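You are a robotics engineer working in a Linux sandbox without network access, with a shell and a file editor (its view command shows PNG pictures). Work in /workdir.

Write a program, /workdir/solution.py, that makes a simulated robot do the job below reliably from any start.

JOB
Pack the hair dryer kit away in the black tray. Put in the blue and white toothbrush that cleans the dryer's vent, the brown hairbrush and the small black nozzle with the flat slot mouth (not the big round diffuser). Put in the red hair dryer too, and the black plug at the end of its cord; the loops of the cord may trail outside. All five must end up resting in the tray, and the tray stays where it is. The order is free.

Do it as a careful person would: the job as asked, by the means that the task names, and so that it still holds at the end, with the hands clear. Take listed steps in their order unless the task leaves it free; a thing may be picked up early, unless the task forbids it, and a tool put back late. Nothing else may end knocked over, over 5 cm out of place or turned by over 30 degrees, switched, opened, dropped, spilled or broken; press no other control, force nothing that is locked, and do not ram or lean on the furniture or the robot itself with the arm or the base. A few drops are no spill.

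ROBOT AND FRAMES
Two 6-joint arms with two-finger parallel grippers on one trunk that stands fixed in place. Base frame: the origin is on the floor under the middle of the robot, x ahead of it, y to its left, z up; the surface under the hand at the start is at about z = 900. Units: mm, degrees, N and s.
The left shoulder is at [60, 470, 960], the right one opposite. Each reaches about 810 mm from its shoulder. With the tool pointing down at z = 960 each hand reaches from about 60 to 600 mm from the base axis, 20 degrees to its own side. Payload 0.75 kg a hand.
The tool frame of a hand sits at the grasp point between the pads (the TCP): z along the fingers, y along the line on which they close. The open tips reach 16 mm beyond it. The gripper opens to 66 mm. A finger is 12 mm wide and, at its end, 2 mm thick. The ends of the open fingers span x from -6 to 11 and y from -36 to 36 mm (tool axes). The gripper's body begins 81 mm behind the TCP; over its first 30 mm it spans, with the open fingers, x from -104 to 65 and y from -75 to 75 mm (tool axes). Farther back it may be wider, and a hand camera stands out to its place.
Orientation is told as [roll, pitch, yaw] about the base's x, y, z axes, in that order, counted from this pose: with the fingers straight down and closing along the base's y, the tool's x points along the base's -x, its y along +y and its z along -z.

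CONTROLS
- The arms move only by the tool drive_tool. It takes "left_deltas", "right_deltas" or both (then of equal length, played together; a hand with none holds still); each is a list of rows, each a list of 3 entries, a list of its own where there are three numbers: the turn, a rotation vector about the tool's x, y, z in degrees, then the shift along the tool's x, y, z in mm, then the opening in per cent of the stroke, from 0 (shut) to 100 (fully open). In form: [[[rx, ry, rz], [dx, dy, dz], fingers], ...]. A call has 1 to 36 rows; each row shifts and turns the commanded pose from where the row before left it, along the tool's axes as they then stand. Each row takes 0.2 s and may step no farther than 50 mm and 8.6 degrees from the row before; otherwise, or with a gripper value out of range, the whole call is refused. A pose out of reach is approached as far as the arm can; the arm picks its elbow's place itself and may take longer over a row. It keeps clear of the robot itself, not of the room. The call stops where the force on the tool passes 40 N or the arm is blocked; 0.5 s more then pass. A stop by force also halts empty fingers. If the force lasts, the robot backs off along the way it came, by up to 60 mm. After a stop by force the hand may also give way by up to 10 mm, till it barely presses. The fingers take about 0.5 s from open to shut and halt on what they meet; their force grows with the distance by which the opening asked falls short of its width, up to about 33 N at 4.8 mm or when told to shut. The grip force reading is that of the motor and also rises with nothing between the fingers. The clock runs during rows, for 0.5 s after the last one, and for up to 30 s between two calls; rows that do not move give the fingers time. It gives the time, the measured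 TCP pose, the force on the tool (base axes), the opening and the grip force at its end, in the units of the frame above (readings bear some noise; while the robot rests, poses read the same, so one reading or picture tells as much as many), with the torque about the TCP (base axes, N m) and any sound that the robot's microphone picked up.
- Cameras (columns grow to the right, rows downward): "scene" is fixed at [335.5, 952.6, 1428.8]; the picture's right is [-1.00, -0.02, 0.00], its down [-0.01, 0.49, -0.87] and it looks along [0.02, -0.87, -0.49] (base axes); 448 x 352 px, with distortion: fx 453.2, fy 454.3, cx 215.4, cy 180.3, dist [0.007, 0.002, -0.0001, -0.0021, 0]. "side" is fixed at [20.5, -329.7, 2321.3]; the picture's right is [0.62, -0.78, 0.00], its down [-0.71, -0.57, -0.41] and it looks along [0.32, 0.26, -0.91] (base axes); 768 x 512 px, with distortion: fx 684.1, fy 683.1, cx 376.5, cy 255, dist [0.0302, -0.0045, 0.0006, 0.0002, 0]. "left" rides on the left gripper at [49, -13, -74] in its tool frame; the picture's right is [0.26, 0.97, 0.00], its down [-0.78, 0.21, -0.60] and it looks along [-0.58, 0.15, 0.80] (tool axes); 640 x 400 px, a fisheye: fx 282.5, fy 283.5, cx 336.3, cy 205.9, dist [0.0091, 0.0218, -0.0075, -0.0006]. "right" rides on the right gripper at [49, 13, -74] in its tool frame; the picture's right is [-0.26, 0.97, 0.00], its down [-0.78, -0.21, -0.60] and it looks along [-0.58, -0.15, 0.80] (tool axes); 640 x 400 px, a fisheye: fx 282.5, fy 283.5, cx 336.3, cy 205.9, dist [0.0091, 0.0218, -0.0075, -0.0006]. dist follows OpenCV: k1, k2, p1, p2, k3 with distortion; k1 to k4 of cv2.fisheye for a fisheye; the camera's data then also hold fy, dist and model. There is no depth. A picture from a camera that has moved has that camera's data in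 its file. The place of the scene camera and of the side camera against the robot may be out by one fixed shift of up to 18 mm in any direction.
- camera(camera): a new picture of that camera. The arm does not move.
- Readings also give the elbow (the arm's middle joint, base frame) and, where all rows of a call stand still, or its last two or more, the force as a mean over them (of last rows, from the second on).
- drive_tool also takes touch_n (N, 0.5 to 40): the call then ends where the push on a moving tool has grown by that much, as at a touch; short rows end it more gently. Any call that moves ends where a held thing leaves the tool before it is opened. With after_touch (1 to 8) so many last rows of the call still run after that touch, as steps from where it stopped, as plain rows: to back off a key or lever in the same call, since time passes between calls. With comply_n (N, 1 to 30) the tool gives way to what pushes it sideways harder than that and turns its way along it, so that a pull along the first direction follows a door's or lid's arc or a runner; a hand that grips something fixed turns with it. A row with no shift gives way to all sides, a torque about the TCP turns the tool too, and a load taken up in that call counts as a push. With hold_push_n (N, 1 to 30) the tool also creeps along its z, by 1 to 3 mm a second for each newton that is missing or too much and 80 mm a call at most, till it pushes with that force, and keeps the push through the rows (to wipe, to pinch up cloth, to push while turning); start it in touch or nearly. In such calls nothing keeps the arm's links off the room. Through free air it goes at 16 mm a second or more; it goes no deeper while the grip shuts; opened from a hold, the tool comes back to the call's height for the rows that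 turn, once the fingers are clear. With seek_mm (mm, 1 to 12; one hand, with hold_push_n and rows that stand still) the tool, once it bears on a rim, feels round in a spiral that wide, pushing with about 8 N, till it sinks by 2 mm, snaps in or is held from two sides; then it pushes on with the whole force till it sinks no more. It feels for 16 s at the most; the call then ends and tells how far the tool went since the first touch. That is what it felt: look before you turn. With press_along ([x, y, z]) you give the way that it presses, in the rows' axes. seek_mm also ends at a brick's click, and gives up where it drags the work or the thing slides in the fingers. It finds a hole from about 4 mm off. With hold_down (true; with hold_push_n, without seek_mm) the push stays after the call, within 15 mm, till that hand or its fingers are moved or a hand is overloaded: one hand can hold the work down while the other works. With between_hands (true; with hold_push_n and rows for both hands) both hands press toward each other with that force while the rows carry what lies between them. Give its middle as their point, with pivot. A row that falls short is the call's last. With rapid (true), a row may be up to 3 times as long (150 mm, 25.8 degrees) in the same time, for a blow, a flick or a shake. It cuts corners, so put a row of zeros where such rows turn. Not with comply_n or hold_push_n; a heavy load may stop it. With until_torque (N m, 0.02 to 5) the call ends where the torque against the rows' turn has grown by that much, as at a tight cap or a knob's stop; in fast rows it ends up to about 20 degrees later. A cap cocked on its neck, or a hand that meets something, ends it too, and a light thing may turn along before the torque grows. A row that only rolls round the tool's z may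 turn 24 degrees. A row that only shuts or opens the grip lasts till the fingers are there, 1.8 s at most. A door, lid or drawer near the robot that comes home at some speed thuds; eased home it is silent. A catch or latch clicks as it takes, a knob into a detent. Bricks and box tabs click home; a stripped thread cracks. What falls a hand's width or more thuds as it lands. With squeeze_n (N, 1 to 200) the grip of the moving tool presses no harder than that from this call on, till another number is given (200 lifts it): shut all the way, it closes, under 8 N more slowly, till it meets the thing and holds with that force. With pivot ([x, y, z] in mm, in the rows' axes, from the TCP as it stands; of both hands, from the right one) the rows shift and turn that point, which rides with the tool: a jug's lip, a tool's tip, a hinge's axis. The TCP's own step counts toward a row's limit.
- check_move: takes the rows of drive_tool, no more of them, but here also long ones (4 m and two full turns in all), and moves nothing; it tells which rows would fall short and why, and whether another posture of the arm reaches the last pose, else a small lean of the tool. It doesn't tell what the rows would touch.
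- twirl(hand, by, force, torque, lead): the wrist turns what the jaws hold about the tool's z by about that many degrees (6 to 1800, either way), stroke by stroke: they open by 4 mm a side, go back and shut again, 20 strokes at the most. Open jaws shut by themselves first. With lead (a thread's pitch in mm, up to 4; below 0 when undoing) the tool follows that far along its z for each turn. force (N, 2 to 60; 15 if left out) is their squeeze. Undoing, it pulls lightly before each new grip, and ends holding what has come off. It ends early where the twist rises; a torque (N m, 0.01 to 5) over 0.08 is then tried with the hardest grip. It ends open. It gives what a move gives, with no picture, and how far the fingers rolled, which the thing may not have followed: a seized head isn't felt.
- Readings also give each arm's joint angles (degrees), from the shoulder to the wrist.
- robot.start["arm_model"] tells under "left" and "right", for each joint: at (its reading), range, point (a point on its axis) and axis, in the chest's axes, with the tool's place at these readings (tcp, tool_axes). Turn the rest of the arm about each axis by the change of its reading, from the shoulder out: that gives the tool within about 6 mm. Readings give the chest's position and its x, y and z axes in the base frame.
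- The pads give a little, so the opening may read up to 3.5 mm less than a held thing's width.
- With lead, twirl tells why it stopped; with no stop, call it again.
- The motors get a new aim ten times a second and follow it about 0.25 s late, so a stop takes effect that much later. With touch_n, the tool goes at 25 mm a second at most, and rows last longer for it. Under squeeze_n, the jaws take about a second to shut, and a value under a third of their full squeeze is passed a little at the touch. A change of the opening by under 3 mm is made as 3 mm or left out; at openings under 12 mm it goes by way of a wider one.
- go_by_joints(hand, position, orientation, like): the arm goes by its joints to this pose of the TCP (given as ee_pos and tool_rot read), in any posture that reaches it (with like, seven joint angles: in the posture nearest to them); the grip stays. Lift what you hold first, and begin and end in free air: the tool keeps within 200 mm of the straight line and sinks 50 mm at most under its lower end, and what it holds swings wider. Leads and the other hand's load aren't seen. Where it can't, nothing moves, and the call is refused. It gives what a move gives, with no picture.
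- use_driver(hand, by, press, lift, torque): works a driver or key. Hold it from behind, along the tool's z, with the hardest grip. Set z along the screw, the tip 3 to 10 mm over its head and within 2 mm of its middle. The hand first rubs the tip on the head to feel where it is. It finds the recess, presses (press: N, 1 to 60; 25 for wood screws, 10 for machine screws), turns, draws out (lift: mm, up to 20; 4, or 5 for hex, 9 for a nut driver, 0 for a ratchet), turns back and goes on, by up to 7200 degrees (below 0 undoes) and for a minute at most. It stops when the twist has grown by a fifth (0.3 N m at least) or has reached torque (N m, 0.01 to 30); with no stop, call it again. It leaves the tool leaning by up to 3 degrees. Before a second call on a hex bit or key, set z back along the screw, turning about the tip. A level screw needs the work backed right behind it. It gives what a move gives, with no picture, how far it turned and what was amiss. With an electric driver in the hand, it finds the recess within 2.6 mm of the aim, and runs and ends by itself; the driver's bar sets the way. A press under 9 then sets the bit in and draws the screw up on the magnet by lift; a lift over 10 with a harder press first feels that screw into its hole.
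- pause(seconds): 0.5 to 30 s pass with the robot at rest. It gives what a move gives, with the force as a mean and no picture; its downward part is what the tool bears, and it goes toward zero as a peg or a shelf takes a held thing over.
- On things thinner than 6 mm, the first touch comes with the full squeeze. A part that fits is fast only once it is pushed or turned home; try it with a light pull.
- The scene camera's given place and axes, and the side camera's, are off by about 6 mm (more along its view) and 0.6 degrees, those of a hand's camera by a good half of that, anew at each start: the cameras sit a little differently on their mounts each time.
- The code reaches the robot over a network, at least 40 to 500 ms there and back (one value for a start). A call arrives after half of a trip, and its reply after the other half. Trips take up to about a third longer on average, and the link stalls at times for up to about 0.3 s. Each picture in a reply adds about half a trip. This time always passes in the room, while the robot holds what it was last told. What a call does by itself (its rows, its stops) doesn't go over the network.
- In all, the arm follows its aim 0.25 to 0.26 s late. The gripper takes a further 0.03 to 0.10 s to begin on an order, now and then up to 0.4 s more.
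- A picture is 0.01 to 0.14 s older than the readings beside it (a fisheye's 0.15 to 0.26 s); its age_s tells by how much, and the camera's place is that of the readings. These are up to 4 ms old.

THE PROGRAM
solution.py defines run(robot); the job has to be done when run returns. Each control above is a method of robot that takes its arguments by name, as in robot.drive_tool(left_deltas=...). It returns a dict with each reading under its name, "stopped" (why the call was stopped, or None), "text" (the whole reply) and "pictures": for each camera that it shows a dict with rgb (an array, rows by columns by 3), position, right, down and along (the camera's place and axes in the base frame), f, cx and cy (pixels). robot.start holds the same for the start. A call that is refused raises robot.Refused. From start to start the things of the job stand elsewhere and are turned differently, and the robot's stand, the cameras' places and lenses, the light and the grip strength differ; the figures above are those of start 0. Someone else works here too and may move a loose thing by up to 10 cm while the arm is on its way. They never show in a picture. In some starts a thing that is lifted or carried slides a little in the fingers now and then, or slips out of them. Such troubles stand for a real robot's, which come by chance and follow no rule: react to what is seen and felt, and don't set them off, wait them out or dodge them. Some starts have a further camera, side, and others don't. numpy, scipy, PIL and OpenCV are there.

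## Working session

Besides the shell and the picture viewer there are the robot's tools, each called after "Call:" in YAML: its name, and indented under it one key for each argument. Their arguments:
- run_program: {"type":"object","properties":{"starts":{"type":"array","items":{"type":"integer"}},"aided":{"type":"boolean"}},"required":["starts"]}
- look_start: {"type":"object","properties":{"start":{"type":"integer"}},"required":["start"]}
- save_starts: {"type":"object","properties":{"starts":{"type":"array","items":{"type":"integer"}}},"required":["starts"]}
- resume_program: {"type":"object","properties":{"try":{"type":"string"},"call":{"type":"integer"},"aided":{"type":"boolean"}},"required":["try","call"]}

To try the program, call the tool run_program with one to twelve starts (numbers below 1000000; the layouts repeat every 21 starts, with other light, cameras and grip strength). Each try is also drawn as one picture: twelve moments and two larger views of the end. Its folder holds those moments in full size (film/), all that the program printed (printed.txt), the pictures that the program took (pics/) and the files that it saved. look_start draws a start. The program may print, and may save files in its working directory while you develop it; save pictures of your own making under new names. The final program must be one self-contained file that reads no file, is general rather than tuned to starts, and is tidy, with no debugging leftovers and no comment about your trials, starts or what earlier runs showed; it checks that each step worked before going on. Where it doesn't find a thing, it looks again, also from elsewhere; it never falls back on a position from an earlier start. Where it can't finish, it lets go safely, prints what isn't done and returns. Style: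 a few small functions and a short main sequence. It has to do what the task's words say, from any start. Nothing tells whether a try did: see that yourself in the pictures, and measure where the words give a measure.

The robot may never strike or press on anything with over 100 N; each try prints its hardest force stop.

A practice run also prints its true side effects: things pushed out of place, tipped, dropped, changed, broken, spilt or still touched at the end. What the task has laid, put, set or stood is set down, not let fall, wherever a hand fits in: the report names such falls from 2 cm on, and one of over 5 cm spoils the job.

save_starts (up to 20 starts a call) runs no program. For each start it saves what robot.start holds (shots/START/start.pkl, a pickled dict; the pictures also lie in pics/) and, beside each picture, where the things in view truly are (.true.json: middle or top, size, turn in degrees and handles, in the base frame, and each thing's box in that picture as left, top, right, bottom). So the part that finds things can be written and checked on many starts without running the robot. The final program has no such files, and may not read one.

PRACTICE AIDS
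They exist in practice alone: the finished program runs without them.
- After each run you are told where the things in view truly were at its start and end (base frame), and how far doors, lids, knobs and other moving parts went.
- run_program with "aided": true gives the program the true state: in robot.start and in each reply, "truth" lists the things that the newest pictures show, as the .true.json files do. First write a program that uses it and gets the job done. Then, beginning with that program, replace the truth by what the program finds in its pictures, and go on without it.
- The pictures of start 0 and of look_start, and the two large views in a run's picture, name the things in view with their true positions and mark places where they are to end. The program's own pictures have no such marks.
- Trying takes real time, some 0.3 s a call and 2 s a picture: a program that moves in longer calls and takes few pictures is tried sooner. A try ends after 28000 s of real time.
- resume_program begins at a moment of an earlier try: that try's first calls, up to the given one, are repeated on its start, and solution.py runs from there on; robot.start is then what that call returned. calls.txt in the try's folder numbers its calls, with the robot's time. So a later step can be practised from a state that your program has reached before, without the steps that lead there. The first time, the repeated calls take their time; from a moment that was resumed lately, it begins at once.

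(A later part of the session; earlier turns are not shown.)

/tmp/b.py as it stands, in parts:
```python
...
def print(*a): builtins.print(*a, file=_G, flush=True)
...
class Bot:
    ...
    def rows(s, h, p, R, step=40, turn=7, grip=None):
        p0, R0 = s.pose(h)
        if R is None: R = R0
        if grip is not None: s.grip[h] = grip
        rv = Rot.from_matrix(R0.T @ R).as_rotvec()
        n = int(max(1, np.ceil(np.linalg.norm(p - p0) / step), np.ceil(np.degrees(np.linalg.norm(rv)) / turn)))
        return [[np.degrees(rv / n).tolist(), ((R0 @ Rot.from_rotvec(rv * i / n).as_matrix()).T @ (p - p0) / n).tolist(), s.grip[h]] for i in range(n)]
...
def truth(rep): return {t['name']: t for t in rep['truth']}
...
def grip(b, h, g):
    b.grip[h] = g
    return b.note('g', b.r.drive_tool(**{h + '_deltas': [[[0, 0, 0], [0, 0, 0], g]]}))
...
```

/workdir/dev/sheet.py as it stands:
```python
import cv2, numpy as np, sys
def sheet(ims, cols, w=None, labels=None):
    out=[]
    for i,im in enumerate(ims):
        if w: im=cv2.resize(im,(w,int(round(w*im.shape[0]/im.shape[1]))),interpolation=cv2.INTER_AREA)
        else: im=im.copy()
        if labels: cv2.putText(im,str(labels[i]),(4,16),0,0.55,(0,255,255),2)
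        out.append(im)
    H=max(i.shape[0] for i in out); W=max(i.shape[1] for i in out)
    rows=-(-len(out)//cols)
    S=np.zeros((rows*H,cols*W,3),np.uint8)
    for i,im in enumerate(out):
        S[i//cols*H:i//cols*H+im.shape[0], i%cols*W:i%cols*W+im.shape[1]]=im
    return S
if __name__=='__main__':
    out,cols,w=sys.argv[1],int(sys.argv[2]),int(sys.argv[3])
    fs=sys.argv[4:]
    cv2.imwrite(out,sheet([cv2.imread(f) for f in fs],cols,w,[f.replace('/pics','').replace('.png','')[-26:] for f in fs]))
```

View /workdir/v/a.png

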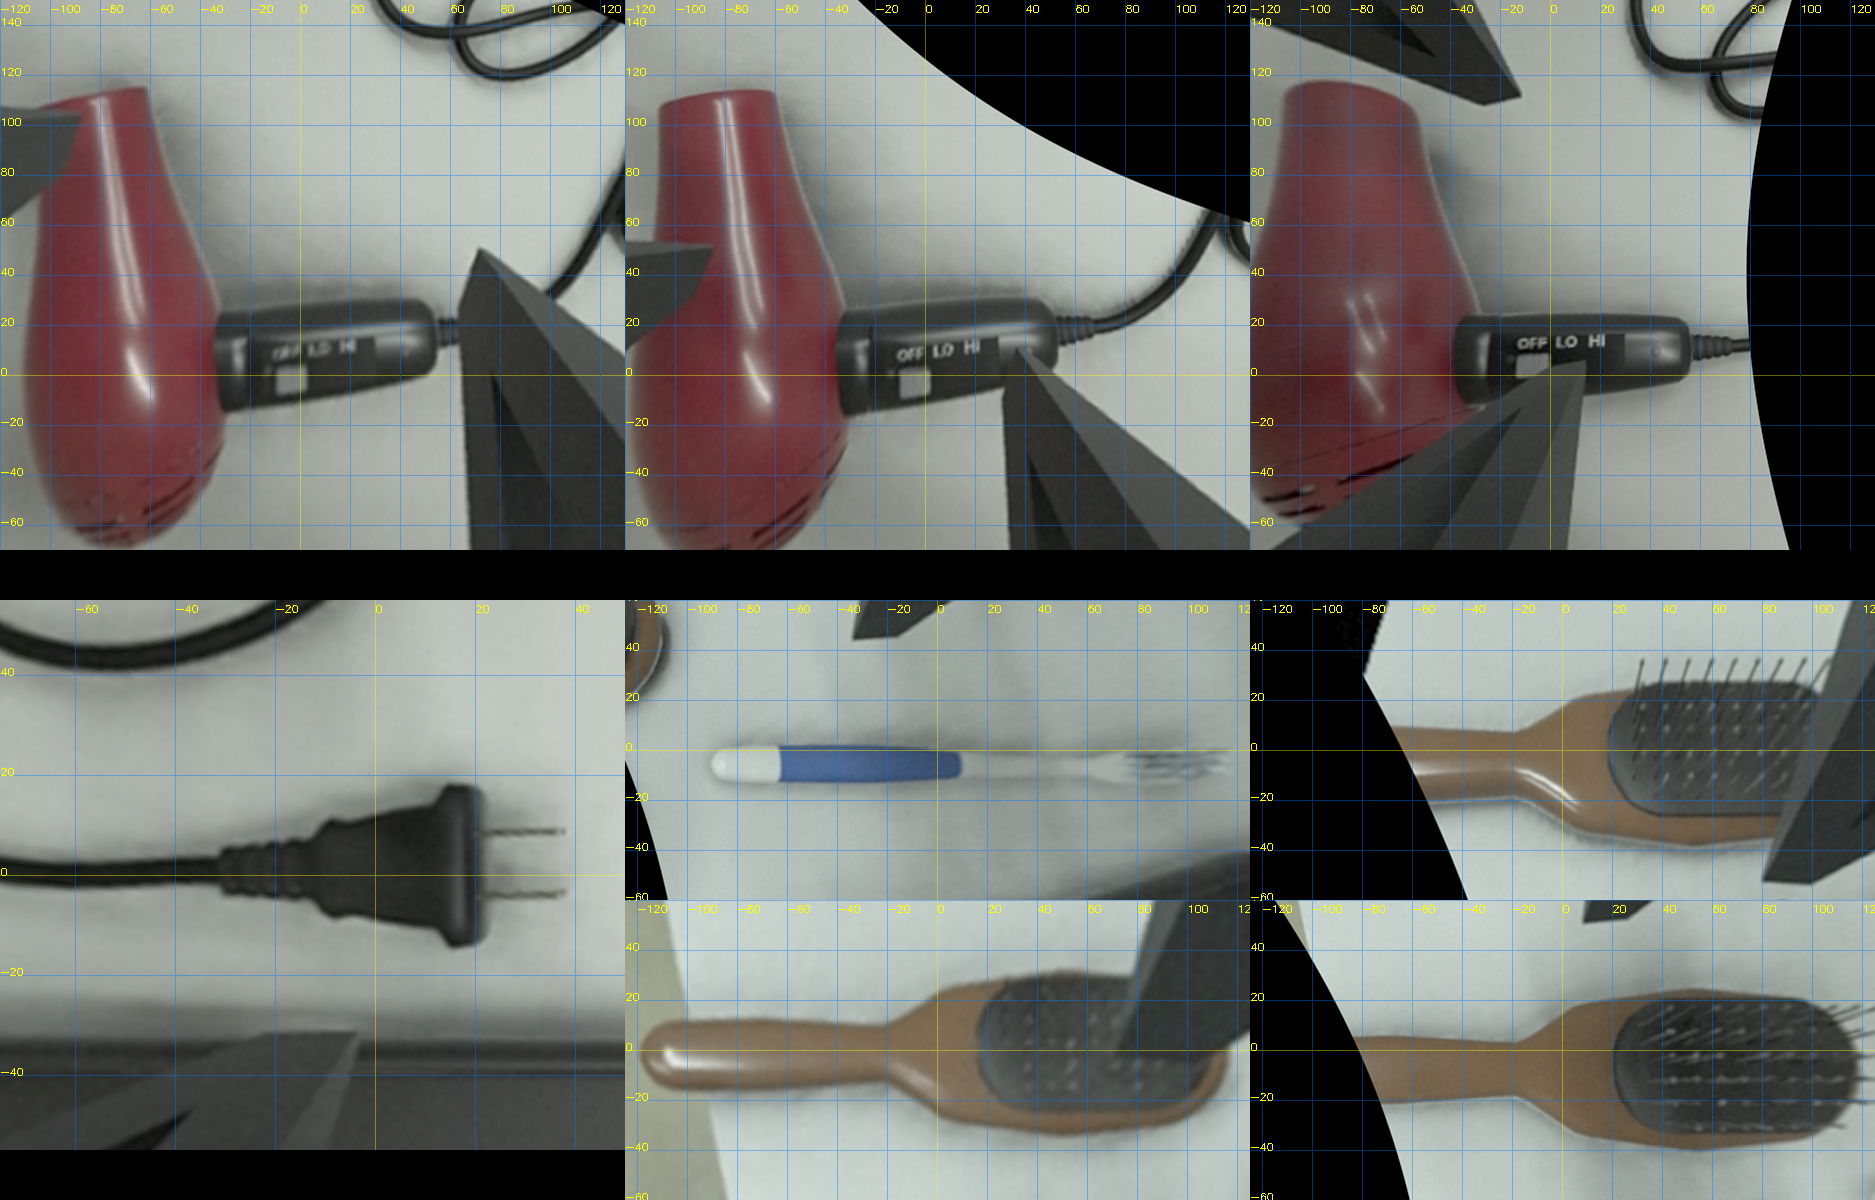

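```bash
mkdir -p /workdir/src; cd /workdir; cat > src/a_shapes.py <<'E'
"""Packs the hair dryer kit into the black tray, guided by the two hand cameras.

Lengths are in mm and angles in degrees, in the base frame. A thing lies at a place (x, y, yaw);
a hand is at a pose (x, y, z, yaw, lean, roll).
"""
from collections import namedtuple
from itertools import product

import cv2
import numpy as np
from scipy.optimize import least_squares
from scipy.spatial.transform import Rotation

COUNTER, FLOOR, RIM = 900., 907., 920.   # heights of the counter, the tray's floor and its rim
TRAY = np.array([185., 135.])            # half sizes of the tray, outside
INSIDE = TRAY - 10
STROKE = 66.
DOWN = np.diag([-1., 1., -1.])


# ---------------------------------------------------------------- the things

def part(colour, *ellipsoids):
    """A convex part of one colour, as points on ellipsoids (centre, half sizes) that span it."""
    ball = np.array([[np.cos(a) * np.cos(e), np.sin(a) * np.cos(e), np.sin(e)]
                     for a in np.radians(range(0, 360, 30)) for e in np.radians(range(-90, 91, 45))])
    return colour, np.vstack([e[:3] + ball * e[3:] for e in np.array(ellipsoids, float)])


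# A thing's frame has its origin under the grasp point; the fingers close across its first axis.
# grip: the TCP's height, the width held and the opening to come with. slot: its place in the tray.
Thing = namedtuple('Thing', 'name parts grip slides turns slot')
DRYER = Thing('hair dryer', [
    part('red', (58, 30, 36, 35, 34, 35), (58, 0, 35, 36, 20, 35), (58, -110, 22, 22, 2, 22)),
    part('dark', (14, 0, 27, 8, 19, 17), (-60, 0, 13, 9, 15, 13)),
    part('dark', (-70, 0, 11, 3, 5, 5), (-92, 0, 6, 3, 4, 4))],
    (25, 32, 60), [0], [0, 180], (0, -20, 80))
PLUG = Thing('plug', [
    part('dark', (-13, 0, 8, 2, 9, 6), (11, 0, 9, 1, 14, 8)),
    part('dark', (14, -11, 9, 4, 6, 9), (14, 11, 9, 4, 6, 9)),
    part('dark', (-33, 0, 6, 1, 4.5, 4.5), (-15, 0, 8, 1, 6.5, 6)),
    part(None, (22, 0, 9, 2, 8, 3), (33, 0, 9, 2, 8, 3))],
    (17, 25, 48), [0], [0, 180], (-100, -65, 90))
TOOTHBRUSH = Thing('toothbrush', [
    part('blue', (-44, 0, 5, 1, 7.5, 5), (27, 0, 5, 3, 5.5, 4)),
    part('pale', (-65, 0, 5, 7, 7, 5), (-46, 0, 5, 1, 7, 5)),
    part('pale', (32, 0, 5, 2, 5, 3), (110, 0, 8, 6, 6, 8))],
    (15, 13, 36), [0, -30, 20], [0, 180], (-150, 25, -90))
NOZZLE = Thing('nozzle', [
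    part('dark', (0, 0, 1, 24, 24, 1), (0, 0, 12, 24, 24, 1), (-26, 0, 54, 6, 7, 2), (26, 0, 54, 6, 7, 2))],
    (19, 48, 66), [0], [0, 180, 25, -25, 155, -155], (-100, 85, 0))
HAIRBRUSH = Thing('hairbrush', [
    part('brown', (-74, 0, 9, 13, 13, 9), (10, 0, 9, 5, 11, 9)),
    part('brown', (10, 0, 9, 3, 11, 8), (45, 0, 9, 10, 28, 9), (85, 0, 9, 20, 32, 9), (118, 0, 9, 28, 28, 9)),
    part('dark', (68, 0, 21, 20, 24, 5), (118, 0, 21, 22, 24, 5)),
    part(None, (70, 0, 38, 10, 18, 4), (125, 0, 38, 10, 18, 4))],
    (18, 22, 48), [0, -20], [0, 180], (15, 85, -5))


def wrap(angle):
    return (angle + 180) % 360 - 180


def from_frame(place, points):
    """Points (x, y, ...) given in the frame of a place, as seen from outside it. Broadcasts."""
    place, points = np.asarray(place, float), np.asarray(points, float)
    xy = place[..., 0] + 1j * place[..., 1] + np.exp(1j * np.radians(place[..., 2])) * (points[..., 0] + 1j * points[..., 1])
    rest = np.broadcast_to(points[..., 2:], xy.shape + (points.shape[-1] - 2,))
    return np.concatenate([np.stack([xy.real, xy.imag], -1), rest], -1)


def to_frame(place, points):
    """The inverse of from_frame, for one place."""
    points = np.array(points, float)
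    points[..., :2] -= place[:2]
    return from_frame((0, 0, -place[2]), points)


def footprint(thing):
    """Points round the outlines of a thing's parts, seen from above."""
    hulls = [cv2.convexHull(points[:, :2].astype(np.float32)) for _, points in thing.parts]
    corners = [cv2.approxPolyDP(hull, 1.5, True)[:, 0] for hull in hulls]
    return np.vstack([np.linspace(a, b, int(np.linalg.norm(b - a) / 15) + 1, endpoint=False)
                      for c in corners for a, b in zip(c, np.roll(c, 1, 0))])


def rim_gap(tray, points):
    """How far points lie inside the tray's rim; below 0 if they are beyond it."""
    over = np.abs(to_frame(tray, points)[..., :2]) - (INSIDE - 12)
    return 12 - np.linalg.norm(np.maximum(over, 0), axis=-1) - np.minimum(over.max(-1), 0)


def rest_height(tray, place):
    return FLOOR if rim_gap(tray, place[:2]) > 0 else COUNTER


def fill(picture, points, value):
    cv2.fillConvexPoly(picture, cv2.convexHull(np.int32(np.round(points * 16))), value, shift=4)
E
cat > src/b_arm.py <<'E'


# ---------------------------------------------------------------- the arms

class Trouble(Exception):
    """A step did not go as planned; it can be tried again."""


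def tool_axes(pose):
    """The tool's axes (as columns) at poses: leaned forward, rolled to the side, then turned."""
    pose = np.asarray(pose, float)
    angles = pose[..., [4, 5, 3]].reshape(-1, 3) * [-1, 1, 1]
    return (Rotation.from_euler('yxz', angles, degrees=True).as_matrix() @ DOWN).reshape(pose.shape[:-1] + (3, 3))


def backed(pose, distance):
    """The pose drawn back along the fingers."""
    return pose - np.r_[distance * tool_axes(pose)[:, 2], 0, 0, 0]


def raised(pose, height):
    return pose + np.array([0, 0, height, 0, 0, 0])


def rotation(vector):
    return cv2.Rodrigues(np.radians(vector))[0]


def turn_between(first, second):
    return Rotation.from_matrix(first.T @ second).as_rotvec(degrees=True)


class Arm:
    """One arm. Its poses are true ones: the calibrated offsets are added to the joints' readings."""
    JOINTS = [0, 1, 3, 4, 5, 6]
    WRIST = 200.     # from the wrist to the TCP
    REACH = 585.     # from the shoulder to the wrist, with the elbow still bent enough to work

    def __init__(self, robot, name):
        self.robot, self.name = robot, name
        model, chest = robot.start['arm_model'][name], np.array(robot.start['chest position'])
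        self.zero, self.axes, points = (np.array(model[key])[self.JOINTS] for key in ('at', 'axis', 'point'))
        self.points, self.tcp, self.tool = points + chest, model['tcp'] + chest, np.array(model['tool_axes']).T
        self.shoulder = self.points[1]
        self.side = np.sign(self.shoulder[1])
        self.errors = np.zeros(12)   # offsets of the six joints, turn and shift of the camera on its mount
        self.way = np.zeros(6)       # the direction in which each joint was last driven
        self.opening = STROKE
        self.read(robot.start)

    def read(self, reply):
        self.joints = np.array(reply[self.name + '_joint angles'])[self.JOINTS]
        self.width = reply[self.name + '_gripper_width']

    def chain(self, joints):
        """The tool's axes and place at these joint angles, and how they change with them."""
        turn, shift, axes, points = np.eye(3), np.zeros(3), [], []
        for axis, point, angle in zip(self.axes, self.points, joints - self.zero):
            axes.append(turn @ axis)
            points.append(turn @ point + shift)
            turn = turn @ rotation(axis * angle)
            shift = points[-1] - turn @ point
        tcp = turn @ self.tcp + shift
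        return turn @ self.tool, tcp, np.hstack([np.radians(np.cross(axes, tcp - points)), axes]).T

    def solve(self, pose, joints):
        """The joint readings, near the given ones, at which the hand is at the pose."""
        wanted = tool_axes(pose)
        for _ in range(6):
            axes, tcp, slopes = self.chain(joints + self.errors[:6])
            miss = np.r_[pose[:3] - tcp, axes @ turn_between(axes, wanted)]
            joints = joints + np.clip(np.linalg.lstsq(slopes, miss, rcond=None)[0], -10, 10)
        return joints

    @property
    def pose(self):
        axes, tcp, _ = self.chain(self.joints + self.errors[:6])
        lean, roll, yaw = Rotation.from_matrix(axes @ DOWN).as_euler('yxz', degrees=True)
        return np.r_[tcp, yaw, -lean, roll]

    def wrist(self, pose):
        """The wrist's place, from the shoulder."""
        return pose[..., :3] - self.WRIST * tool_axes(pose)[..., 2] - self.shoulder

    def twist(self, pose):
        """The hand's yaw against the arm's own bearing."""
        wrist = self.wrist(pose)
        return wrap(pose[..., 3] - np.degrees(np.arctan2(wrist[..., 1], wrist[..., 0])))

    def within_reach(self, pose):
        """The pose, drawn in toward the shoulder as far as needed."""
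        wrist = self.wrist(pose)
        scale = np.sqrt(self.REACH ** 2 - wrist[2] ** 2) / np.linalg.norm(wrist[:2])
        return pose + np.r_[min(scale - 1, 0) * wrist[:2], 0, 0, 0, 0]

    def path(self, start, goal, step):
        """Poses up to the goal: the wrist goes straight and its last joint stays within its range."""
        change = goal - start
        change[3] = wrap(change[3])
        change[3] += 360 * np.round((self.twist(goal) - self.twist(start) - change[3]) / 360)
        count = int(np.ceil((np.linalg.norm(change[:3]) + 5 * np.linalg.norm(change[3:]) + 1e-6) / step))
        shares = np.linspace(0, 1, count + 1)[1:, None]
        poses = start + shares * change
        poses[:, :2] += (self.wrist(start) * (1 - shares) + self.wrist(goal) * shares - self.wrist(poses))[:, :2]
        return poses

    def drive(self, rows):
        for first in range(0, len(rows), 36):
            reply = self.robot.drive_tool(**{self.name + '_deltas': [
                [list(map(float, turn)), list(map(float, shift)), float(100 * self.opening / STROKE)]
                for turn, shift in rows[first:first + 36]]})
            self.read(reply)
            if reply['stopped']:
                self.way = np.zeros(6)
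                raise Trouble(f'the {self.name} arm stopped: {reply["stopped"]}')

    def move(self, goal, step=35):
        """Goes to the pose. Where a joint turns round, the lag that friction gives it is taken up first."""
        start = self.pose
        play = np.array([.12, .3 + .0012 * np.linalg.norm(start[:2] - self.shoulder[:2]), .48, .1, .25, .2])
        joints, aims = self.joints, [self.joints + self.way * play]
        for pose in self.path(start, goal, step):
            ahead = self.solve(pose, joints)
            way = np.where(np.abs(ahead - joints) > .04, np.sign(ahead - joints), self.way)
            if (way != self.way).any():
                aims.append(joints + way * play)
            joints, self.way = ahead, way
            aims.append(joints + way * play)
        aims = [self.chain(aim) for aim in aims]
        self.drive([(turn_between(a[0], b[0]), a[0].T @ (b[1] - a[1])) for a, b in zip(aims, aims[1:])])
        return np.linalg.norm(self.pose[:3] - goal[:3])

    def set_fingers(self, opening):
        self.opening = opening
        self.drive([(np.zeros(3), np.zeros(3))] * 2)
E
cat > src/d_plan.py <<'E'


# ---------------------------------------------------------------- planning

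class Relief:
    """A map of how high the counter, the tray and the things on them stand."""
    CORNER, CELL, CELLS = np.array([100., -800.]), 2., (850, 400)

    def __init__(self, tray, lying):
        grid = np.stack(np.meshgrid(*map(np.arange, self.CELLS[::-1])), -1) * self.CELL + self.CORNER
        gap = rim_gap(tray, grid)
        self.heights = np.select([gap > 0, gap > -11], [FLOOR, RIM], COUNTER).astype(np.float32)
        for thing, place in lying:
            for _, points in thing.parts:
                layer = np.zeros_like(self.heights)
                fill(layer, (from_frame(place, points[:, :2]) - self.CORNER) / self.CELL,
                     rest_height(tray, place) + points[:, 2].max())
                self.heights = np.maximum(self.heights, layer)

    def sample(self, layer, points):
        cells = np.clip(np.round((points[..., :2] - self.CORNER) / self.CELL), 0, np.array(self.CELLS[::-1]) - 1).astype(int)
        return layer[cells[..., 1], cells[..., 0]]

    def height(self, points, margin):
        """The greatest height within the margin round each point."""
        size = 2 * int(margin / self.CELL) + 1
        return self.sample(cv2.dilate(self.heights, cv2.getStructuringElement(cv2.MORPH_ELLIPSE, (size, size))), points)

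    def room(self, points):
        """How far the tray's floor is free round each point."""
        return self.sample(self.CELL * cv2.distanceTransform(np.uint8(self.heights == FLOOR), cv2.DIST_L2, 5), points)


def hand_points(poses, opening):
    """The corners of the fingers, the gripper's body and its cameras."""
    corners = [(x, opening / 2 + y, z) for xs, y, z in (((-6, 11), 3, 16), ((-9, 12), 9, 2), ((-12, 14), 16, -15), ((-16, 16), 26, -40))
               for x in xs] + [(-25, 75, -81), (25, 75, -81), (65, 25, -72), (-60, 30, -81), (-104, 30, -81)]
    corners = np.array(corners + [(x, -y, z) for x, y, z in corners])
    return poses[..., None, :3] + corners @ np.swapaxes(tool_axes(poses), -1, -2)


def hand_at(place, grasps, height):
    """The hand's poses for grasps (slide, height, turn, lean, roll) of a thing at a place. Broadcasts."""
    slide, above, turn, lean, roll = np.moveaxis(grasps, -1, 0)
    x, y = np.moveaxis(from_frame(place, np.stack([slide, 0 * slide], -1)), -1, 0)
    return np.stack(np.broadcast_arrays(x, y, height + above, place[..., 2] + turn, lean, roll), -1)


def grasps_of(thing):
    """The ways to hold a thing with the fingertips above what it lies on, and a cost for each."""
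    height, _, opening = thing.grip
    grasps = np.array(list(product(thing.slides, [0], thing.turns, range(-25, 36, 5), range(-16, 17, 4))), float)
    lowest = hand_points(hand_at(np.zeros(3), grasps, 0), opening)[..., 2].min(-1)
    grasps[:, 1] = np.maximum(height - 16 * (1 - np.cos(np.radians(grasps[:, 3]))), min(height - 16, 2) - lowest)
    slide, _, turn, lean, roll = grasps.T
    return grasps, np.abs(slide) / 12 + np.abs(wrap(2 * turn)) / 25 + (lean / np.where(lean > 0, 14, 10)) ** 2 + (roll / 7) ** 2


def hand_cost(arm, poses, opening, relief, surface):
    """What speaks against having the hand at these poses: a stretched arm, or things in its way."""
    stretch = np.linalg.norm(arm.wrist(raised(poses, 35)), axis=-1)
    cost = (np.maximum(stretch - 565, 0) / 9) ** 2 + 1e3 * ((stretch > 600) | (np.abs(arm.twist(poses)) > 160))
    points = hand_points(poses, opening)
    for margin, weight in ((0, 100), (4, 8), (8, 3), (14, 1)):
        height = relief.height(points, margin)
        cost = cost + weight * ((height > surface) & (height + margin > points[..., 2])).any(-1)
    return cost


def free_places(thing, tray, relief, booked):
    """Places in the tray that have room for the thing, and a cost for each."""
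    slots = np.array(list(product(range(-160, 161, 10), range(-110, 111, 10), np.arange(0, 360, 10))), float)
    places = from_frame(tray, slots) + [0, 0, tray[2]]
    outlines = from_frame(places[:, None], footprint(thing))
    room = relief.room(outlines).min(-1)
    cost = (np.maximum(24 - room, 0) / 5) ** 2 + (np.maximum(12 - booked.room(outlines).min(-1), 0) / 6) ** 2
    cost += np.linalg.norm(slots[:, :2] - thing.slot[:2], axis=1) / 20
    turn = slots[:, 2] - thing.slot[2]
    cost += (wrap(turn) / 12) ** 2 if thing in (DRYER, PLUG) else 0
    best = [i for i in np.argsort(cost) if room[i] > 4][:1200]
    return places[best], cost[best]


Plan = namedtuple('Plan', 'cost arm pick put place')


def plan_move(thing, place, tray, others, arms, later=()):
    """The best arm, grasp and place in the tray for a thing; others are the rest, with their places."""
    relief, surface = Relief(tray, others), rest_height(tray, place)
    with_thing = Relief(tray, others + [(thing._replace(parts=thing.parts[:1]), place)]) if thing is DRYER else relief
    booked = Relief(tray, [(t, from_frame(tray, t.slot) + [0, 0, tray[2]]) for t in later])
    places, place_cost = free_places(thing, tray, relief, booked)
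    grasps, grasp_cost = grasps_of(thing)
    picks, plans = hand_at(place, grasps, surface), []
    for arm in arms:
        cost = grasp_cost + hand_cost(arm, picks, thing.grip[2], with_thing, surface)
        good = [i for i in np.argsort(cost) if cost[i] < 100][:150]
        if good and len(places):
            puts = hand_at(places[:, None], grasps[good], FLOOR)
            total = cost[good] + place_cost[:, None] + hand_cost(arm, puts, thing.grip[1] + 14, relief, FLOOR)
            i, j = np.unravel_index(total.argmin(), total.shape)
            plans.append(Plan(total[i, j], arm, picks[good[j]], puts[i, j], places[i]))
    if not any(plan.cost < 200 for plan in plans):
        raise Trouble(f'no way to bring the {thing.name} into the tray')
    return min(plans, key=lambda plan: plan.cost)
E
cat > dev/truth.py <<'E'


def true_places(things):
    T = {t['name']: t for t in things}; out = {}
    def at(t, yaw, u, v=0): return np.r_[from_frame((*t['centre'][:2], yaw), (u, v)), wrap(yaw)]
    if 'accessory tray' in T: t = T['accessory tray']; out['tray'] = at(t, (t['yaw'] + 180) % 180 - 90, 0)
    if 'hair dryer switch' in T:
        t = T['hair dryer switch']; out['hair dryer'] = at(t, np.degrees(np.arctan2(t['axis'][1], t['axis'][0])) + 183.5, 13, -5)
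    if 'hair dryer plug' in T: t = T['hair dryer plug']; out['plug'] = at(t, t['yaw'] + 88, 3)
    if 'toothbrush' in T: t = T['toothbrush']; out['toothbrush'] = at(t, t['yaw'], -22)
    if 'hairbrush' in T: t = T['hairbrush']; out['hairbrush'] = at(t, t['yaw'], -30)
    if 'concentrator nozzle' in T: t = T['concentrator nozzle']; out['nozzle'] = at(t, t['yaw'], 0)
    return out
E
cat > dev/lib.py <<'E'
import sys,glob,json,pickle,time; sys.path.insert(0,'/workdir/dev')
for _f in sorted(glob.glob('/workdir/src/[a-e]_*.py'))+['/workdir/dev/truth.py']: exec(compile(open(_f).read(),_f,'exec'))
from sheet import sheet
np.set_printoptions(linewidth=200,suppress=True,precision=1)
def save(fn,rgb): cv2.imwrite(fn,np.ascontiguousarray(rgb[...,::-1]))
class Fake:
    def __init__(s,start): s.start=start
def shot(s):
    d=pickle.load(open(f'/workdir/shots/{s}/start.pkl','rb')); th=[]
    for f in glob.glob(f'/workdir/shots/{s}/pics/*.true.json'): th+=json.load(open(f))['things']
    P=true_places(th)
    if 'hair dryer' not in P or 'plug' not in P:
        c=np.array([t for t in th if t['name']=='hair dryer'][0]['centre'][:2]); P['hair dryer']=np.r_[c+[22.5,21.4],-57.5]; P['plug']=np.r_[c+[-227,296],180]
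    return d,P
E
cat > dev/p1.py <<'E'
from lib import *
from multiprocessing import Pool
ORDER=[DRYER,PLUG,TOOTHBRUSH,NOZZLE,HAIRBRUSH]
def one(s):
    d,P=shot(s); arms=[Arm(Fake(d),n) for n in('left','right')]; tray=P['tray']; txt=f'{s} tray {tray}\n'; hands=[]
    for k,t in enumerate(ORDER):
        others=[(o,P[o.name]) for o in ORDER if o is not t]
        t0=time.time()
        try: p=plan_move(t,P[t.name],tray,others,arms,ORDER[k+1:])
        except Trouble as e: txt+=f'   {e}\n'; continue
        room=Relief(tray,others).room(from_frame(p.place,footprint(t))).min()
        txt+=f'   {t.name:10s} {p.arm.name:5s} cost {p.cost:5.1f} slot {to_frame(tray,p.place).round(0)} room {room:.0f} lean {p.pick[4:]} stretch {np.linalg.norm(p.arm.wrist(raised(p.pick,35))):.0f} {np.linalg.norm(p.arm.wrist(raised(p.put,35))):.0f} t{time.time()-t0:.1f}\n'
        P[t.name]=p.place; hands.append(p.put)
        if t is DRYER: P['plug']=P['plug']+[-60,0,20]
    h=Relief(tray,[(o,P[o.name]) for o in ORDER]).heights; c=((tray[:2]-Relief.CORNER)/2).astype(int)
    im=cv2.applyColorMap(np.uint8((h-895)*3),cv2.COLORMAP_TURBO)
    for q in hands:
        for u in (hand_points(q,30)[[0,1,13,14],:2]-Relief.CORNER)/2: cv2.circle(im,tuple(map(int,u)),1,(255,255,255),-1)
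    return txt,im[c[1]-80:c[1]+80,c[0]-105:c[0]+105][::-1]
if __name__=='__main__':
    ss=list(map(int,sys.argv[1:])) or range(21)
    R=Pool(2).map(one,ss); print(''.join(r[0] for r in R)); cv2.imwrite('/workdir/v/a.png',sheet([r[1] for r in R],5,315,list(ss)))
E
time python3 dev/p1.py 0 1 2 4 5 8 9 11 15 18
```

```text
0 tray [470. 130.   0.]
   hair dryer right cost  19.8 slot [-110.  -10.   70.] room 24 lean [35.  4.] stretch 573 575 t1.2
   plug       right cost  15.5 slot [-60. -70.  90.] room 22 lean [ 25. -12.] stretch 574 574 t2.4
   toothbrush left  cost  14.4 slot [ 40.  80. 350.] room 22 lean [ 0. -4.] stretch 524 552 t1.5
   nozzle     left  cost  12.3 slot [ 90.  10. 310.] room 31 lean [20.  0.] stretch 403 567 t1.6
   no way to bring the hairbrush into the tray
1 tray [470.  80.   0.]
   hair dryer right cost  14.3 slot [-40. -10.  70.] room 26 lean [35.  0.] stretch 564 570 t1.2
   plug       right cost   9.6 slot [-120.  -60.   90.] room 30 lean [-5. 12.] stretch 488 570 t1.9
   toothbrush left  cost  11.3 slot [-140.   30.  260.] room 12 lean [0. 0.] stretch 540 491 t1.1
   nozzle     left  cost  16.0 slot [ 10. -80. 140.] room 22 lean [25. -4.] stretch 327 576 t1.6
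   hairbrush  left  cost 142.2 slot [110.  30. 280.] room 9 lean [25.  4.] stretch 366 596 t0.3
2 tray [470.  30.   0.]
   hair dryer right cost  10.9 slot [-50. -10.  80.] room 22 lean [25.  0.] stretch 562 566 t1.5
   plug       right cost   8.4 slot [-120.  -70.   80.] room 22 lean [5. 8.] stretch 433 562 t1.6
   toothbrush left  cost  11.7 slot [-140.   10.  260.] room 12 lean [0. 0.] stretch 556 545 t1.5
   nozzle     left  cost  39.5 slot [ 10. -60. 330.] room 20 lean [25. -4.] stretch 338 599 t1.5
   no way to bring the hairbrush into the tray
4 tray [567.  79.   1.]
   hair dryer right cost  28.1 slot [-110.  -20.   61.] room 18 lean [35. 12.] stretch 577 579 t0.5
   plug       right cost  20.1 slot [-70. -80.  71.] room 14 lean [25. -8.] stretch 577 584 t1.5
   toothbrush left  cost  16.6 slot [-10.  90. 351.] room 18 lean [15. -8.] stretch 515 556 t1.8
   no way to bring the nozzle into the tray
   hairbrush  left  cost 138.0 slot [ 30.  30. 331.] room 7 lean [25. -4.] stretch 534 591 t0.4
5 tray [520.  80.   0.]
   hair dryer right cost  22.4 slot [-110.  -10.   70.] room 24 lean [35. 12.] stretch 577 569 t0.5
   plug       right cost  14.0 slot [-60. -70.  90.] room 22 lean [ 25. -12.] stretch 572 567 t1.6
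   toothbrush left  cost  15.9 slot [ 10.  90. 350.] room 18 lean [10. -4.] stretch 550 556 t1.5
   nozzle     left  cost  34.5 slot [  0. -60. 300.] room 19 lean [20. 12.] stretch 467 599 t1.5
   no way to bring the hairbrush into the tray
8 tray [520. 130.   0.]
   hair dryer right cost  37.0 slot [-110.  -30.   60.] room 14 lean [35. 16.] stretch 584 582 t0.3
   plug       left  cost  31.4 slot [ 0. 70. 90.] room 22 lean [ 20. -12.] stretch 576 571 t2.1
   toothbrush left  cost  20.8 slot [-30. -90.   0.] room 18 lean [25.  0.] stretch 475 581 t1.5
   nozzle     left  cost  15.5 slot [ 60.  60. 110.] room 24 lean [20.  4.] stretch 348 566 t1.6
   no way to bring the hairbrush into the tray
9 tray [520.  80.   0.]
   hair dryer right cost  22.4 slot [-110.  -10.   70.] room 24 lean [35. 12.] stretch 577 569 t0.5
   plug       right cost  14.0 slot [-60. -70.  90.] room 22 lean [ 25. -12.] stretch 572 567 t1.6
   toothbrush left  cost  22.2 slot [ 80.  70. 170.] room 26 lean [30. -8.] stretch 572 554 t1.0
   nozzle     left  cost  37.3 slot [ 70.  10. 140.] room 24 lean [25.  0.] stretch 388 597 t1.5
   no way to bring the hairbrush into the tray
11 tray [447. 137.   1.]
   hair dryer right cost  28.4 slot [-90. -20.  61.] room 24 lean [35. 16.] stretch 584 568 t0.4
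   plug       left  cost  18.4 slot [-50. -70.  91.] room 17 lean [ 10. -12.] stretch 580 564 t2.1
   toothbrush left  cost  15.0 slot [ 50.  60. 331.] room 24 lean [10. -4.] stretch 566 517 t1.5
   nozzle     left  cost  16.2 slot [ 10. -80. 121.] room 14 lean [10.  4.] stretch 478 573 t1.5
   hairbrush  left  cost 132.1 slot [ 50.  10. 321.] room 4 lean [5. 0.] stretch 351 562 t0.3
15 tray [520. 130.   0.]
   hair dryer right cost  36.9 slot [-110.  -30.   60.] room 14 lean [35. 16.] stretch 584 582 t0.3
   plug       left  cost  31.4 slot [ 0. 70. 90.] room 22 lean [ 20. -12.] stretch 576 571 t2.1
   toothbrush left  cost  16.0 slot [-20. -90.   0.] room 26 lean [20. -4.] stretch 530 571 t1.7
   nozzle     left  cost  15.5 slot [ 60.  60. 290.] room 24 lean [20.  4.] stretch 388 566 t1.4
   no way to bring the hairbrush into the tray
18 tray [470. 130.   0.]
   hair dryer right cost  19.9 slot [-110.  -10.   70.] room 24 lean [35.  4.] stretch 573 575 t0.9
   plug       right cost  15.6 slot [-60. -70.  90.] room 22 lean [ 25. -12.] stretch 575 575 t2.5
   toothbrush left  cost  17.0 slot [ 50.  80. 170.] room 20 lean [15. -4.] stretch 572 513 t1.6
   nozzle     left  cost  12.3 slot [ 90.  10. 130.] room 31 lean [20.  0.] stretch 247 567 t1.4
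   no way to bring the hairbrush into the tray

real	0m36.514s
user	0m53.770s
sys	0m5.428s
```

View /workdir/v/a.png

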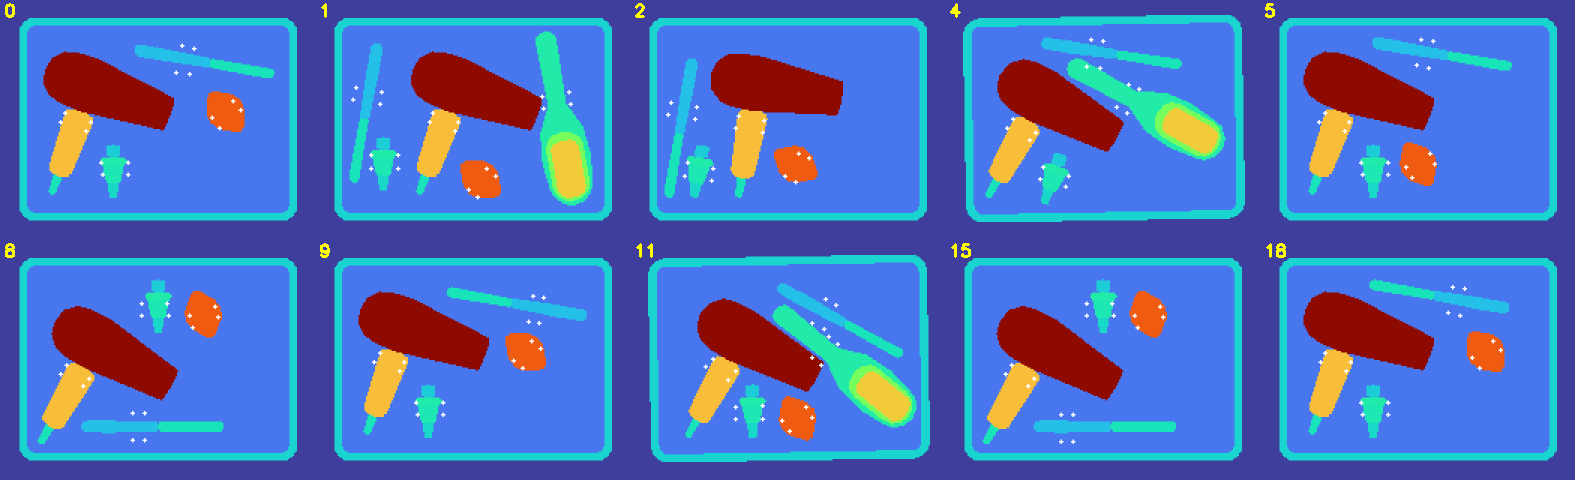

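```bash
cd /workdir; python3 - <<'E'
s=open('src/d_plan.py').read()
i=s.index('def hand_cost'); 
s=s[:i]+'''def reach_cost(arm, poses):
    """What speaks against poses for which the arm has to stretch, with the room to lift from them."""
    stretch = np.linalg.norm(arm.wrist(raised(poses, 35)), axis=-1)
    return (np.maximum(stretch - 565, 0) / 9) ** 2 + 1e3 * (stretch > 598)


def hand_cost(arm, poses, opening, relief, surface):
    """What speaks against having the hand at these poses: the arm's limits, or things in its way."""
    cost, points = reach_cost(arm, poses) + 1e3 * (np.abs(arm.twist(poses)) > 160), hand_points(poses, opening)
    for margin, weight in ((0, 100), (4, 8), (8, 3), (14, 1)):
        height = relief.height(points, margin)
        cost = cost + weight * ((height > surface) & (height + margin > points[..., 2])).any(-1)
    return cost


def crowding(room):
    return (np.maximum(24 - room, 0) / 5) ** 2


class Choices:
    """The grasps with which a thing can be taken from where it lies, and the places in the tray for it."""

    def __init__(self, thing, place, tray, others, arms):
        self.thing, self.relief, surface = thing, Relief(tray, others), rest_height(tray, place)
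        barrel = [(thing._replace(parts=thing.parts[:1]), place)] if thing is DRYER else []
        grasps, cost = grasps_of(thing)
        self.grasps = {}
        for arm in arms:
            total = cost + hand_cost(arm, hand_at(place, grasps, surface), thing.grip[2], Relief(tray, others + barrel), surface)
            good = [i for i in np.argsort(total) if total[i] < 100][:200]
            if good:
                self.grasps[arm] = grasps[good], total[good]
        slots = np.array(list(product(range(-150, 151, 10), range(-100, 101, 10), range(*thing.yaws))), float)
        places = from_frame(tray, slots) + [0, 0, tray[2]]
        outlines = from_frame(places[:, None], footprint(thing))
        room = self.relief.room(outlines).min(-1)
        self.places, self.outlines = places[room > 4], outlines[room > 4]
        if not self.grasps or not len(self.places):
            raise Trouble(f'no way to bring the {thing.name} into the tray')
        self.place_cost = (crowding(room) + thing.wish(*slots.T))[room > 4]
        self.cost = self.place_cost + np.min([(cost + reach_cost(arm, hand_at(self.places[:, None], grasps, FLOOR))).min(1)
                                              for arm, (grasps, cost) in self.grasps.items()], 0)


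def arrange(choices, tray):
    """Books a place for each thing by moving them in turn; gives the first thing's cost for crowding the rest."""
    corner, random = tray[:2] - 220, np.random.default_rng(0)
    cells = [np.int32((c.outlines - corner) / 2) for c in choices]

    def crowded(k, booked):
        free = np.ones((220, 220), np.uint8)
        for other in booked.keys() - {k}:
            for _, points in choices[other].thing.parts:
                fill(free, (from_frame(choices[other].places[booked[other]], points[:, :2]) - corner) / 2, 0)
        room = 2 * (cv2.distanceTransform(free, cv2.DIST_L2, 3) - cv2.distanceTransform(1 - free, cv2.DIST_L2, 3))
        return crowding(np.minimum(room, 99)[cells[k][..., 1], cells[k][..., 0]].min(-1))

    def attempt():
        booked = {}
        for noise in (8, 2, 0, 0):
            for k in random.permutation(len(choices)):
                booked[k] = np.argmin(choices[k].cost + crowded(k, booked) + noise * random.gumbel(size=len(cells[k])))
        return sum(choices[k].cost[i] + crowded(k, booked)[i] / 2 for k, i in booked.items()), booked

    return crowded(0, min((attempt() for _ in range(15 * len(choices) - 14)), key=lambda found: found[0])[1])


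Plan = namedtuple('Plan', 'cost arm grasp goal')


def plan_move(todo, where, tray, arms):
    """The best arm, grasp and place in the tray for the first thing to do, leaving room for the rest."""
    choices = [Choices(thing, where[thing], tray, [(t, p) for t, p in where.items() if t is not thing], arms) for thing in todo]
    own, extra = choices[0], arrange(choices, tray)
    best, plans = np.argsort(own.cost + extra)[:300], []
    for arm, (grasps, cost) in own.grasps.items():
        puts = hand_at(own.places[best, None], grasps, FLOOR)
        total = cost + (own.place_cost + extra)[best, None] + hand_cost(arm, puts, own.thing.grip[1] + 14, own.relief, FLOOR)
        i, j = np.unravel_index(total.argmin(), total.shape)
        plans.append(Plan(total[i, j], arm, grasps[j], own.places[best[i]]))
    if not any(plan.cost < 200 for plan in plans):
        raise Trouble(f'no way to bring the {own.thing.name} into the tray')
    return min(plans, key=lambda plan: plan.cost)
'''
s=s.replace("(thing._replace(parts=thing.parts[:1]), place)","(replace(thing, parts=thing.parts[:1]), place)")
open('src/d_plan.py','w').write(s)
s=open('src/a_shapes.py').read()
s=s.replace("from itertools import product","from dataclasses import dataclass, replace\nfrom itertools import product")
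i=s.index("# A thing's frame"); j=s.index("DRYER =")
s=s[:i]+'''@dataclass(eq=False)
class Thing:
    """Its frame has the origin under the grasp point; the fingers close across the first axis."""
    name: str
    parts: list
    grip: tuple                # the TCP's height over what it lies on, the width held, the opening to come with
    slides: tuple = (0,)       # how far along it the grasp may be shifted
    turns: tuple = (0, 180)    # the hand's yaws against it
    yaws: tuple = (0, 360, 10)   # the range of its yaws in the tray
    wish: object = lambda self, x, y, yaw: 0


'''+s[j:]
s=s.replace("(25, 32, 60), [0], [0, 180], (0, -20, 80))","(25, 32, 60), yaws=(60, 111, 5), wish=lambda x, y, yaw: ((yaw - 85) / 12) ** 2 + np.abs(y + 30) / 20)")
s=s.replace("(17, 25, 48), [0], [0, 180], (-100, -65, 90))","(17, 25, 48), yaws=(40, 161, 10), wish=lambda x, y, yaw: ((yaw - 90) / 25) ** 2 + ((y + 60) / 20) ** 2)")
s=s.replace("(15, 13, 36), [0, -30, 20], [0, 180], (-150, 25, -90))","(15, 13, 36), slides=(0, -30, 20), wish=lambda x, y, yaw: 0)")
s=s.replace("(19, 48, 66), [0], [0, 180, 25, -25, 155, -155], (-100, 85, 0))","(19, 48, 66), turns=(0, 180, 25, -25, 155, -155), yaws=(0, 360, 30), wish=lambda x, y, yaw: 0)")
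s=s.replace("(18, 22, 48), [0, -20], [0, 180], (15, 85, -5))","(18, 22, 48), slides=(0, -20), wish=lambda x, y, yaw: 0)")
s=s.replace("(-92, 0, 6, 3, 4, 4)","(-80, 0, 8, 3, 4, 4)")
open('src/a_shapes.py','w').write(s)
s=open('src/b_arm.py').read()
i=s.index('    pose = np.asarray(pose, float)'); j=s.index('def backed')
s=s[:i]+'''    (cy, cl, cr), (sy, sl, sr) = (f(np.radians(np.moveaxis(pose[..., 3:], -1, 0))) for f in (np.cos, np.sin))
    axes = [(-cl, sl * sr, -sl * cr), (0 * cr, cr, sr), (sl, cl * sr, -cl * cr)]
    return np.stack([np.stack([cy * x - sy * y, sy * x + cy * y, z], -1) for x, y, z in axes], -1)


'''+s[j:]
open('src/b_arm.py','w').write(s)
E
cat > dev/p1.py <<'E'
from lib import *
from multiprocessing import Pool
ORDER=[DRYER,PLUG,HAIRBRUSH,TOOTHBRUSH,NOZZLE]
def one(s):
    d,P=shot(s); arms=[Arm(Fake(d),n) for n in('left','right')]; tray=P['tray']; txt=f'{s} tray {tray}\n'; hands=[]
    where={t:P[t.name] for t in ORDER}
    for k,t in enumerate(ORDER):
        others=[(o,where[o]) for o in ORDER if o is not t]
        t0=time.time()
        try: p=plan_move(ORDER[k:],where,tray,arms)
        except Trouble as e: txt+=f'   {e}\n'; continue
        room=Relief(tray,others).room(from_frame(p.goal,footprint(t))).min()
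        pick,put=hand_at(where[t],p.grasp,COUNTER),hand_at(p.goal,p.grasp,FLOOR)
        txt+=f'   {t.name[:6]:6s} {p.arm.name[0]} c{p.cost:4.0f} {to_frame(tray,p.goal).round(0)} room {room:.0f} g {p.grasp[[0,2,3,4]]} str {np.linalg.norm(p.arm.wrist(raised(pick,35))):.0f} {np.linalg.norm(p.arm.wrist(raised(put,35))):.0f} t{time.time()-t0:.0f}\n'
        where[t]=p.goal; hands.append(put)
        if t is DRYER: where[PLUG]=where[PLUG]+[-60,0,20]
    h=Relief(tray,where.items()).heights; c=((tray[:2]-Relief.CORNER)/2).astype(int)
    im=cv2.applyColorMap(np.uint8((h-895)*3),cv2.COLORMAP_TURBO)
    for q in hands:
        for u in (hand_points(q,30)[[0,1,13,14],:2]-Relief.CORNER)/2: cv2.circle(im,tuple(map(int,u)),1,(255,255,255),-1)
    return txt,im[c[1]-80:c[1]+80,c[0]-105:c[0]+105][::-1]
if __name__=='__main__':
    q=np.array([1,2,3,40,25,-12.]); print(abs(tool_axes(q)-Rotation.from_euler('yxz',[-25,-12,40],degrees=True).as_matrix()@DOWN).max())
    ss=list(map(int,sys.argv[1:])) or range(21)
    R=Pool(2).map(one,ss); print(''.join(r[0] for r in R)); cv2.imwrite('/workdir/v/a.png',sheet([r[1] for r in R],5,315,list(ss)))
E
time python3 dev/p1.py 0 1 2 4 5 8 9 11 15 18
```

```text
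2.220446049250313e-16
0 tray [470. 130.   0.]
   hair d r c  14 [-120.  -20.   65.] room 16 g [ 0.  0. 35.  4.] str 573 560 t7
   plug   r c  13 [-70. -70.  90.] room 21 g [  0.   0.  25. -12.] str 574 569 t3
   hairbr l c   6 [ 40.  40. 320.] room 18 g [  0.   0.   5. -12.] str 312 567 t2
   toothb l c   6 [ 40. -80. 350.] room 22 g [ 0.  0. 25.  0.] str 439 576 t1
   nozzle l c   3 [110.  80. 120.] room 18 g [  0. 180.  15.   4.] str 401 566 t0
1 tray [470.  80.   0.]
   hair d r c   9 [-120.  -30.   65.] room 16 g [ 0.  0. 20.  4.] str 569 563 t6
   plug   r c  14 [ 30. -70.  80.] room 22 g [  0.   0.  30. -12.] str 550 576 t3
   hairbr l c   1 [ 10.  80. 350.] room 20 g [  0. 180.   0.   0.] str 432 559 t1
   toothb l c   7 [ 70. -10. 320.] room 16 g [ 0.  0. 25.  0.] str 456 570 t1
   nozzle l c   8 [-60. -80.  60.] room 18 g [  0. 180.  10.   8.] str 381 583 t1
2 tray [470.  30.   0.]
   hair d r c   9 [ 20. -30.  70.] room 18 g [ 0.  0. 30. -4.] str 566 570 t7
   plug   r c   5 [-130.  -60.   90.] room 30 g [  0. 180.   5.   8.] str 433 560 t3
   hairbr l c   7 [-110.   30.  300.] room 11 g [0. 0. 0. 0.] str 455 546 t1
   toothb l c  18 [ 40. 100.   0.] room 18 g [  0.   0.   5. -12.] str 522 561 t1
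   nozzle l c   3 [-60.  70. 180.] room 16 g [0. 0. 0. 0.] str 417 547 t0
4 tray [567.  79.   1.]
   hair d r c  29 [-80. -40.  61.] room 12 g [ 0.  0. 35. 12.] str 577 586 t6
   plug   r c  19 [-140.  -30.   61.] room 16 g [ 0.  0. 25. -8.] str 577 578 t2
   hairbr l c  33 [ 20.  60. 331.] room 16 g [ 0.  0. 20. -8.] str 539 585 t1
   toothb l c  22 [ 50.  90. 341.] room 6 g [ 0.  0. 25. -4.] str 504 576 t1
   nozzle l c   5 [-130.   80.  271.] room 14 g [ 0.  0.  5. -4.] str 433 529 t0
5 tray [520.  80.   0.]
   hair d r c  18 [-120.  -30.   65.] room 16 g [ 0.  0. 30. 16.] str 570 562 t6
   plug   r c  16 [-60. -80.  70.] room 14 g [  0.   0.  20. -12.] str 560 572 t3
   hairbr l c  25 [ 60.  10. 310.] room 12 g [ 0.  0. 30.  0.] str 534 575 t2
   toothb l c  11 [-40. 100. 180.] room 12 g [ 0.  0.  0. -8.] str 567 562 t1
   nozzle l c  10 [ 90.  70. 180.] room 21 g [  0. 180.  25. -12.] str 353 576 t0
8 tray [520. 130.   0.]
   hair d r c  26 [-120.  -30.   65.] room 16 g [ 0.  0. 35. 16.] str 584 582 t6
   plug   l c  34 [ 60. -50. 120.] room 28 g [  0. 180.  35.  -8.] str 583 582 t3
   hairbr l c   2 [ 10.  80. 350.] room 20 g [  0. 180.  -5.  -4.] str 560 563 t1
   toothb l c  17 [ 50.  10. 330.] room 17 g [20.  0. 25. -8.] str 479 572 t1
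   nozzle l c   7 [-60. -80. 240.] room 18 g [ 0.  0.  0. 12.] str 370 577 t0
9 tray [520.  80.   0.]
   hair d r c  23 [-70. -40.  60.] room 14 g [ 0.  0. 35. 12.] str 577 561 t6
   plug   r c  14 [-140.  -50.   70.] room 20 g [  0.   0.  15. -12.] str 546 570 t2
   hairbr l c   8 [ 10.  80. 350.] room 20 g [  0.   0.  10. -12.] str 491 553 t1
   toothb l c 127 [ 90. -20. 140.] room 12 g [ 20. 180.  35.   0.] str 551 576 t1
   nozzle l c   3 [-130.   80.  300.] room 18 g [ 0.  0.  0. -4.] str 433 500 t0
11 tray [447. 137.   1.]
   hair d r c  21 [-120.  -30.   66.] room 18 g [ 0.  0. 30. 16.] str 587 566 t6
   plug   l c  14 [ 60. -60. 111.] room 34 g [  0. 180.  25. -12.] str 574 573 t3
   hairbr l c   1 [ 10.  80. 351.] room 20 g [  0. 180.   0.   0.] str 365 510 t1
   toothb l c   6 [ 60.   0. 321.] room 17 g [ 0.  0. 10.  0.] str 566 557 t1
   nozzle l c   2 [-60. -80.  61.] room 18 g [  0. 180.   0.   0.] str 452 565 t0
15 tray [520. 130.   0.]
   hair d r c  26 [-120.  -30.   65.] room 16 g [ 0.  0. 35. 16.] str 584 582 t6
   plug   l c  34 [ 60. -50. 120.] room 28 g [  0. 180.  35.  -8.] str 583 582 t3
   hairbr l c   1 [ 10.  80. 350.] room 20 g [0. 0. 5. 0.] str 458 558 t1
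   toothb l c  14 [ 50.  10. 330.] room 17 g [20.  0. 25. -8.] str 549 572 t1
   nozzle l c   7 [-60. -80. 240.] room 18 g [ 0.  0.  0. 12.] str 345 577 t0
18 tray [470. 130.   0.]
   hair d r c  16 [-80. -30.  75.] room 16 g [ 0.  0. 35.  4.] str 573 578 t6
   plug   r c  16 [-140.  -50.   70.] room 18 g [  0.   0.  20. -12.] str 563 574 t2
   hairbr l c   9 [ 90.  30. 290.] room 14 g [-20.   0.  20.   0.] str 410 556 t1
   toothb l c  13 [-40. 100. 180.] room 18 g [  0. 180.  20. -16.] str 549 401 t1
   nozzle l c   3 [-10. -70.  90.] room 20 g [  0. 180.  10.   8.] str 264 566 t0
/workdir/src/d_plan.py:113: RuntimeWarning: overflow encountered in multiply
  room = 2 * (cv2.distanceTransform(free, cv2.DIST_L2, 3) - cv2.distanceTransform(1 - free, cv2.DIST_L2, 3))
/workdir/src/d_plan.py:113: RuntimeWarning: overflow encountered in multiply
  room = 2 * (cv2.distanceTransform(free, cv2.DIST_L2, 3) - cv2.distanceTransform(1 - free, cv2.DIST_L2, 3))

real	1m8.178s
user	1m42.889s
sys	0m8.144s
```

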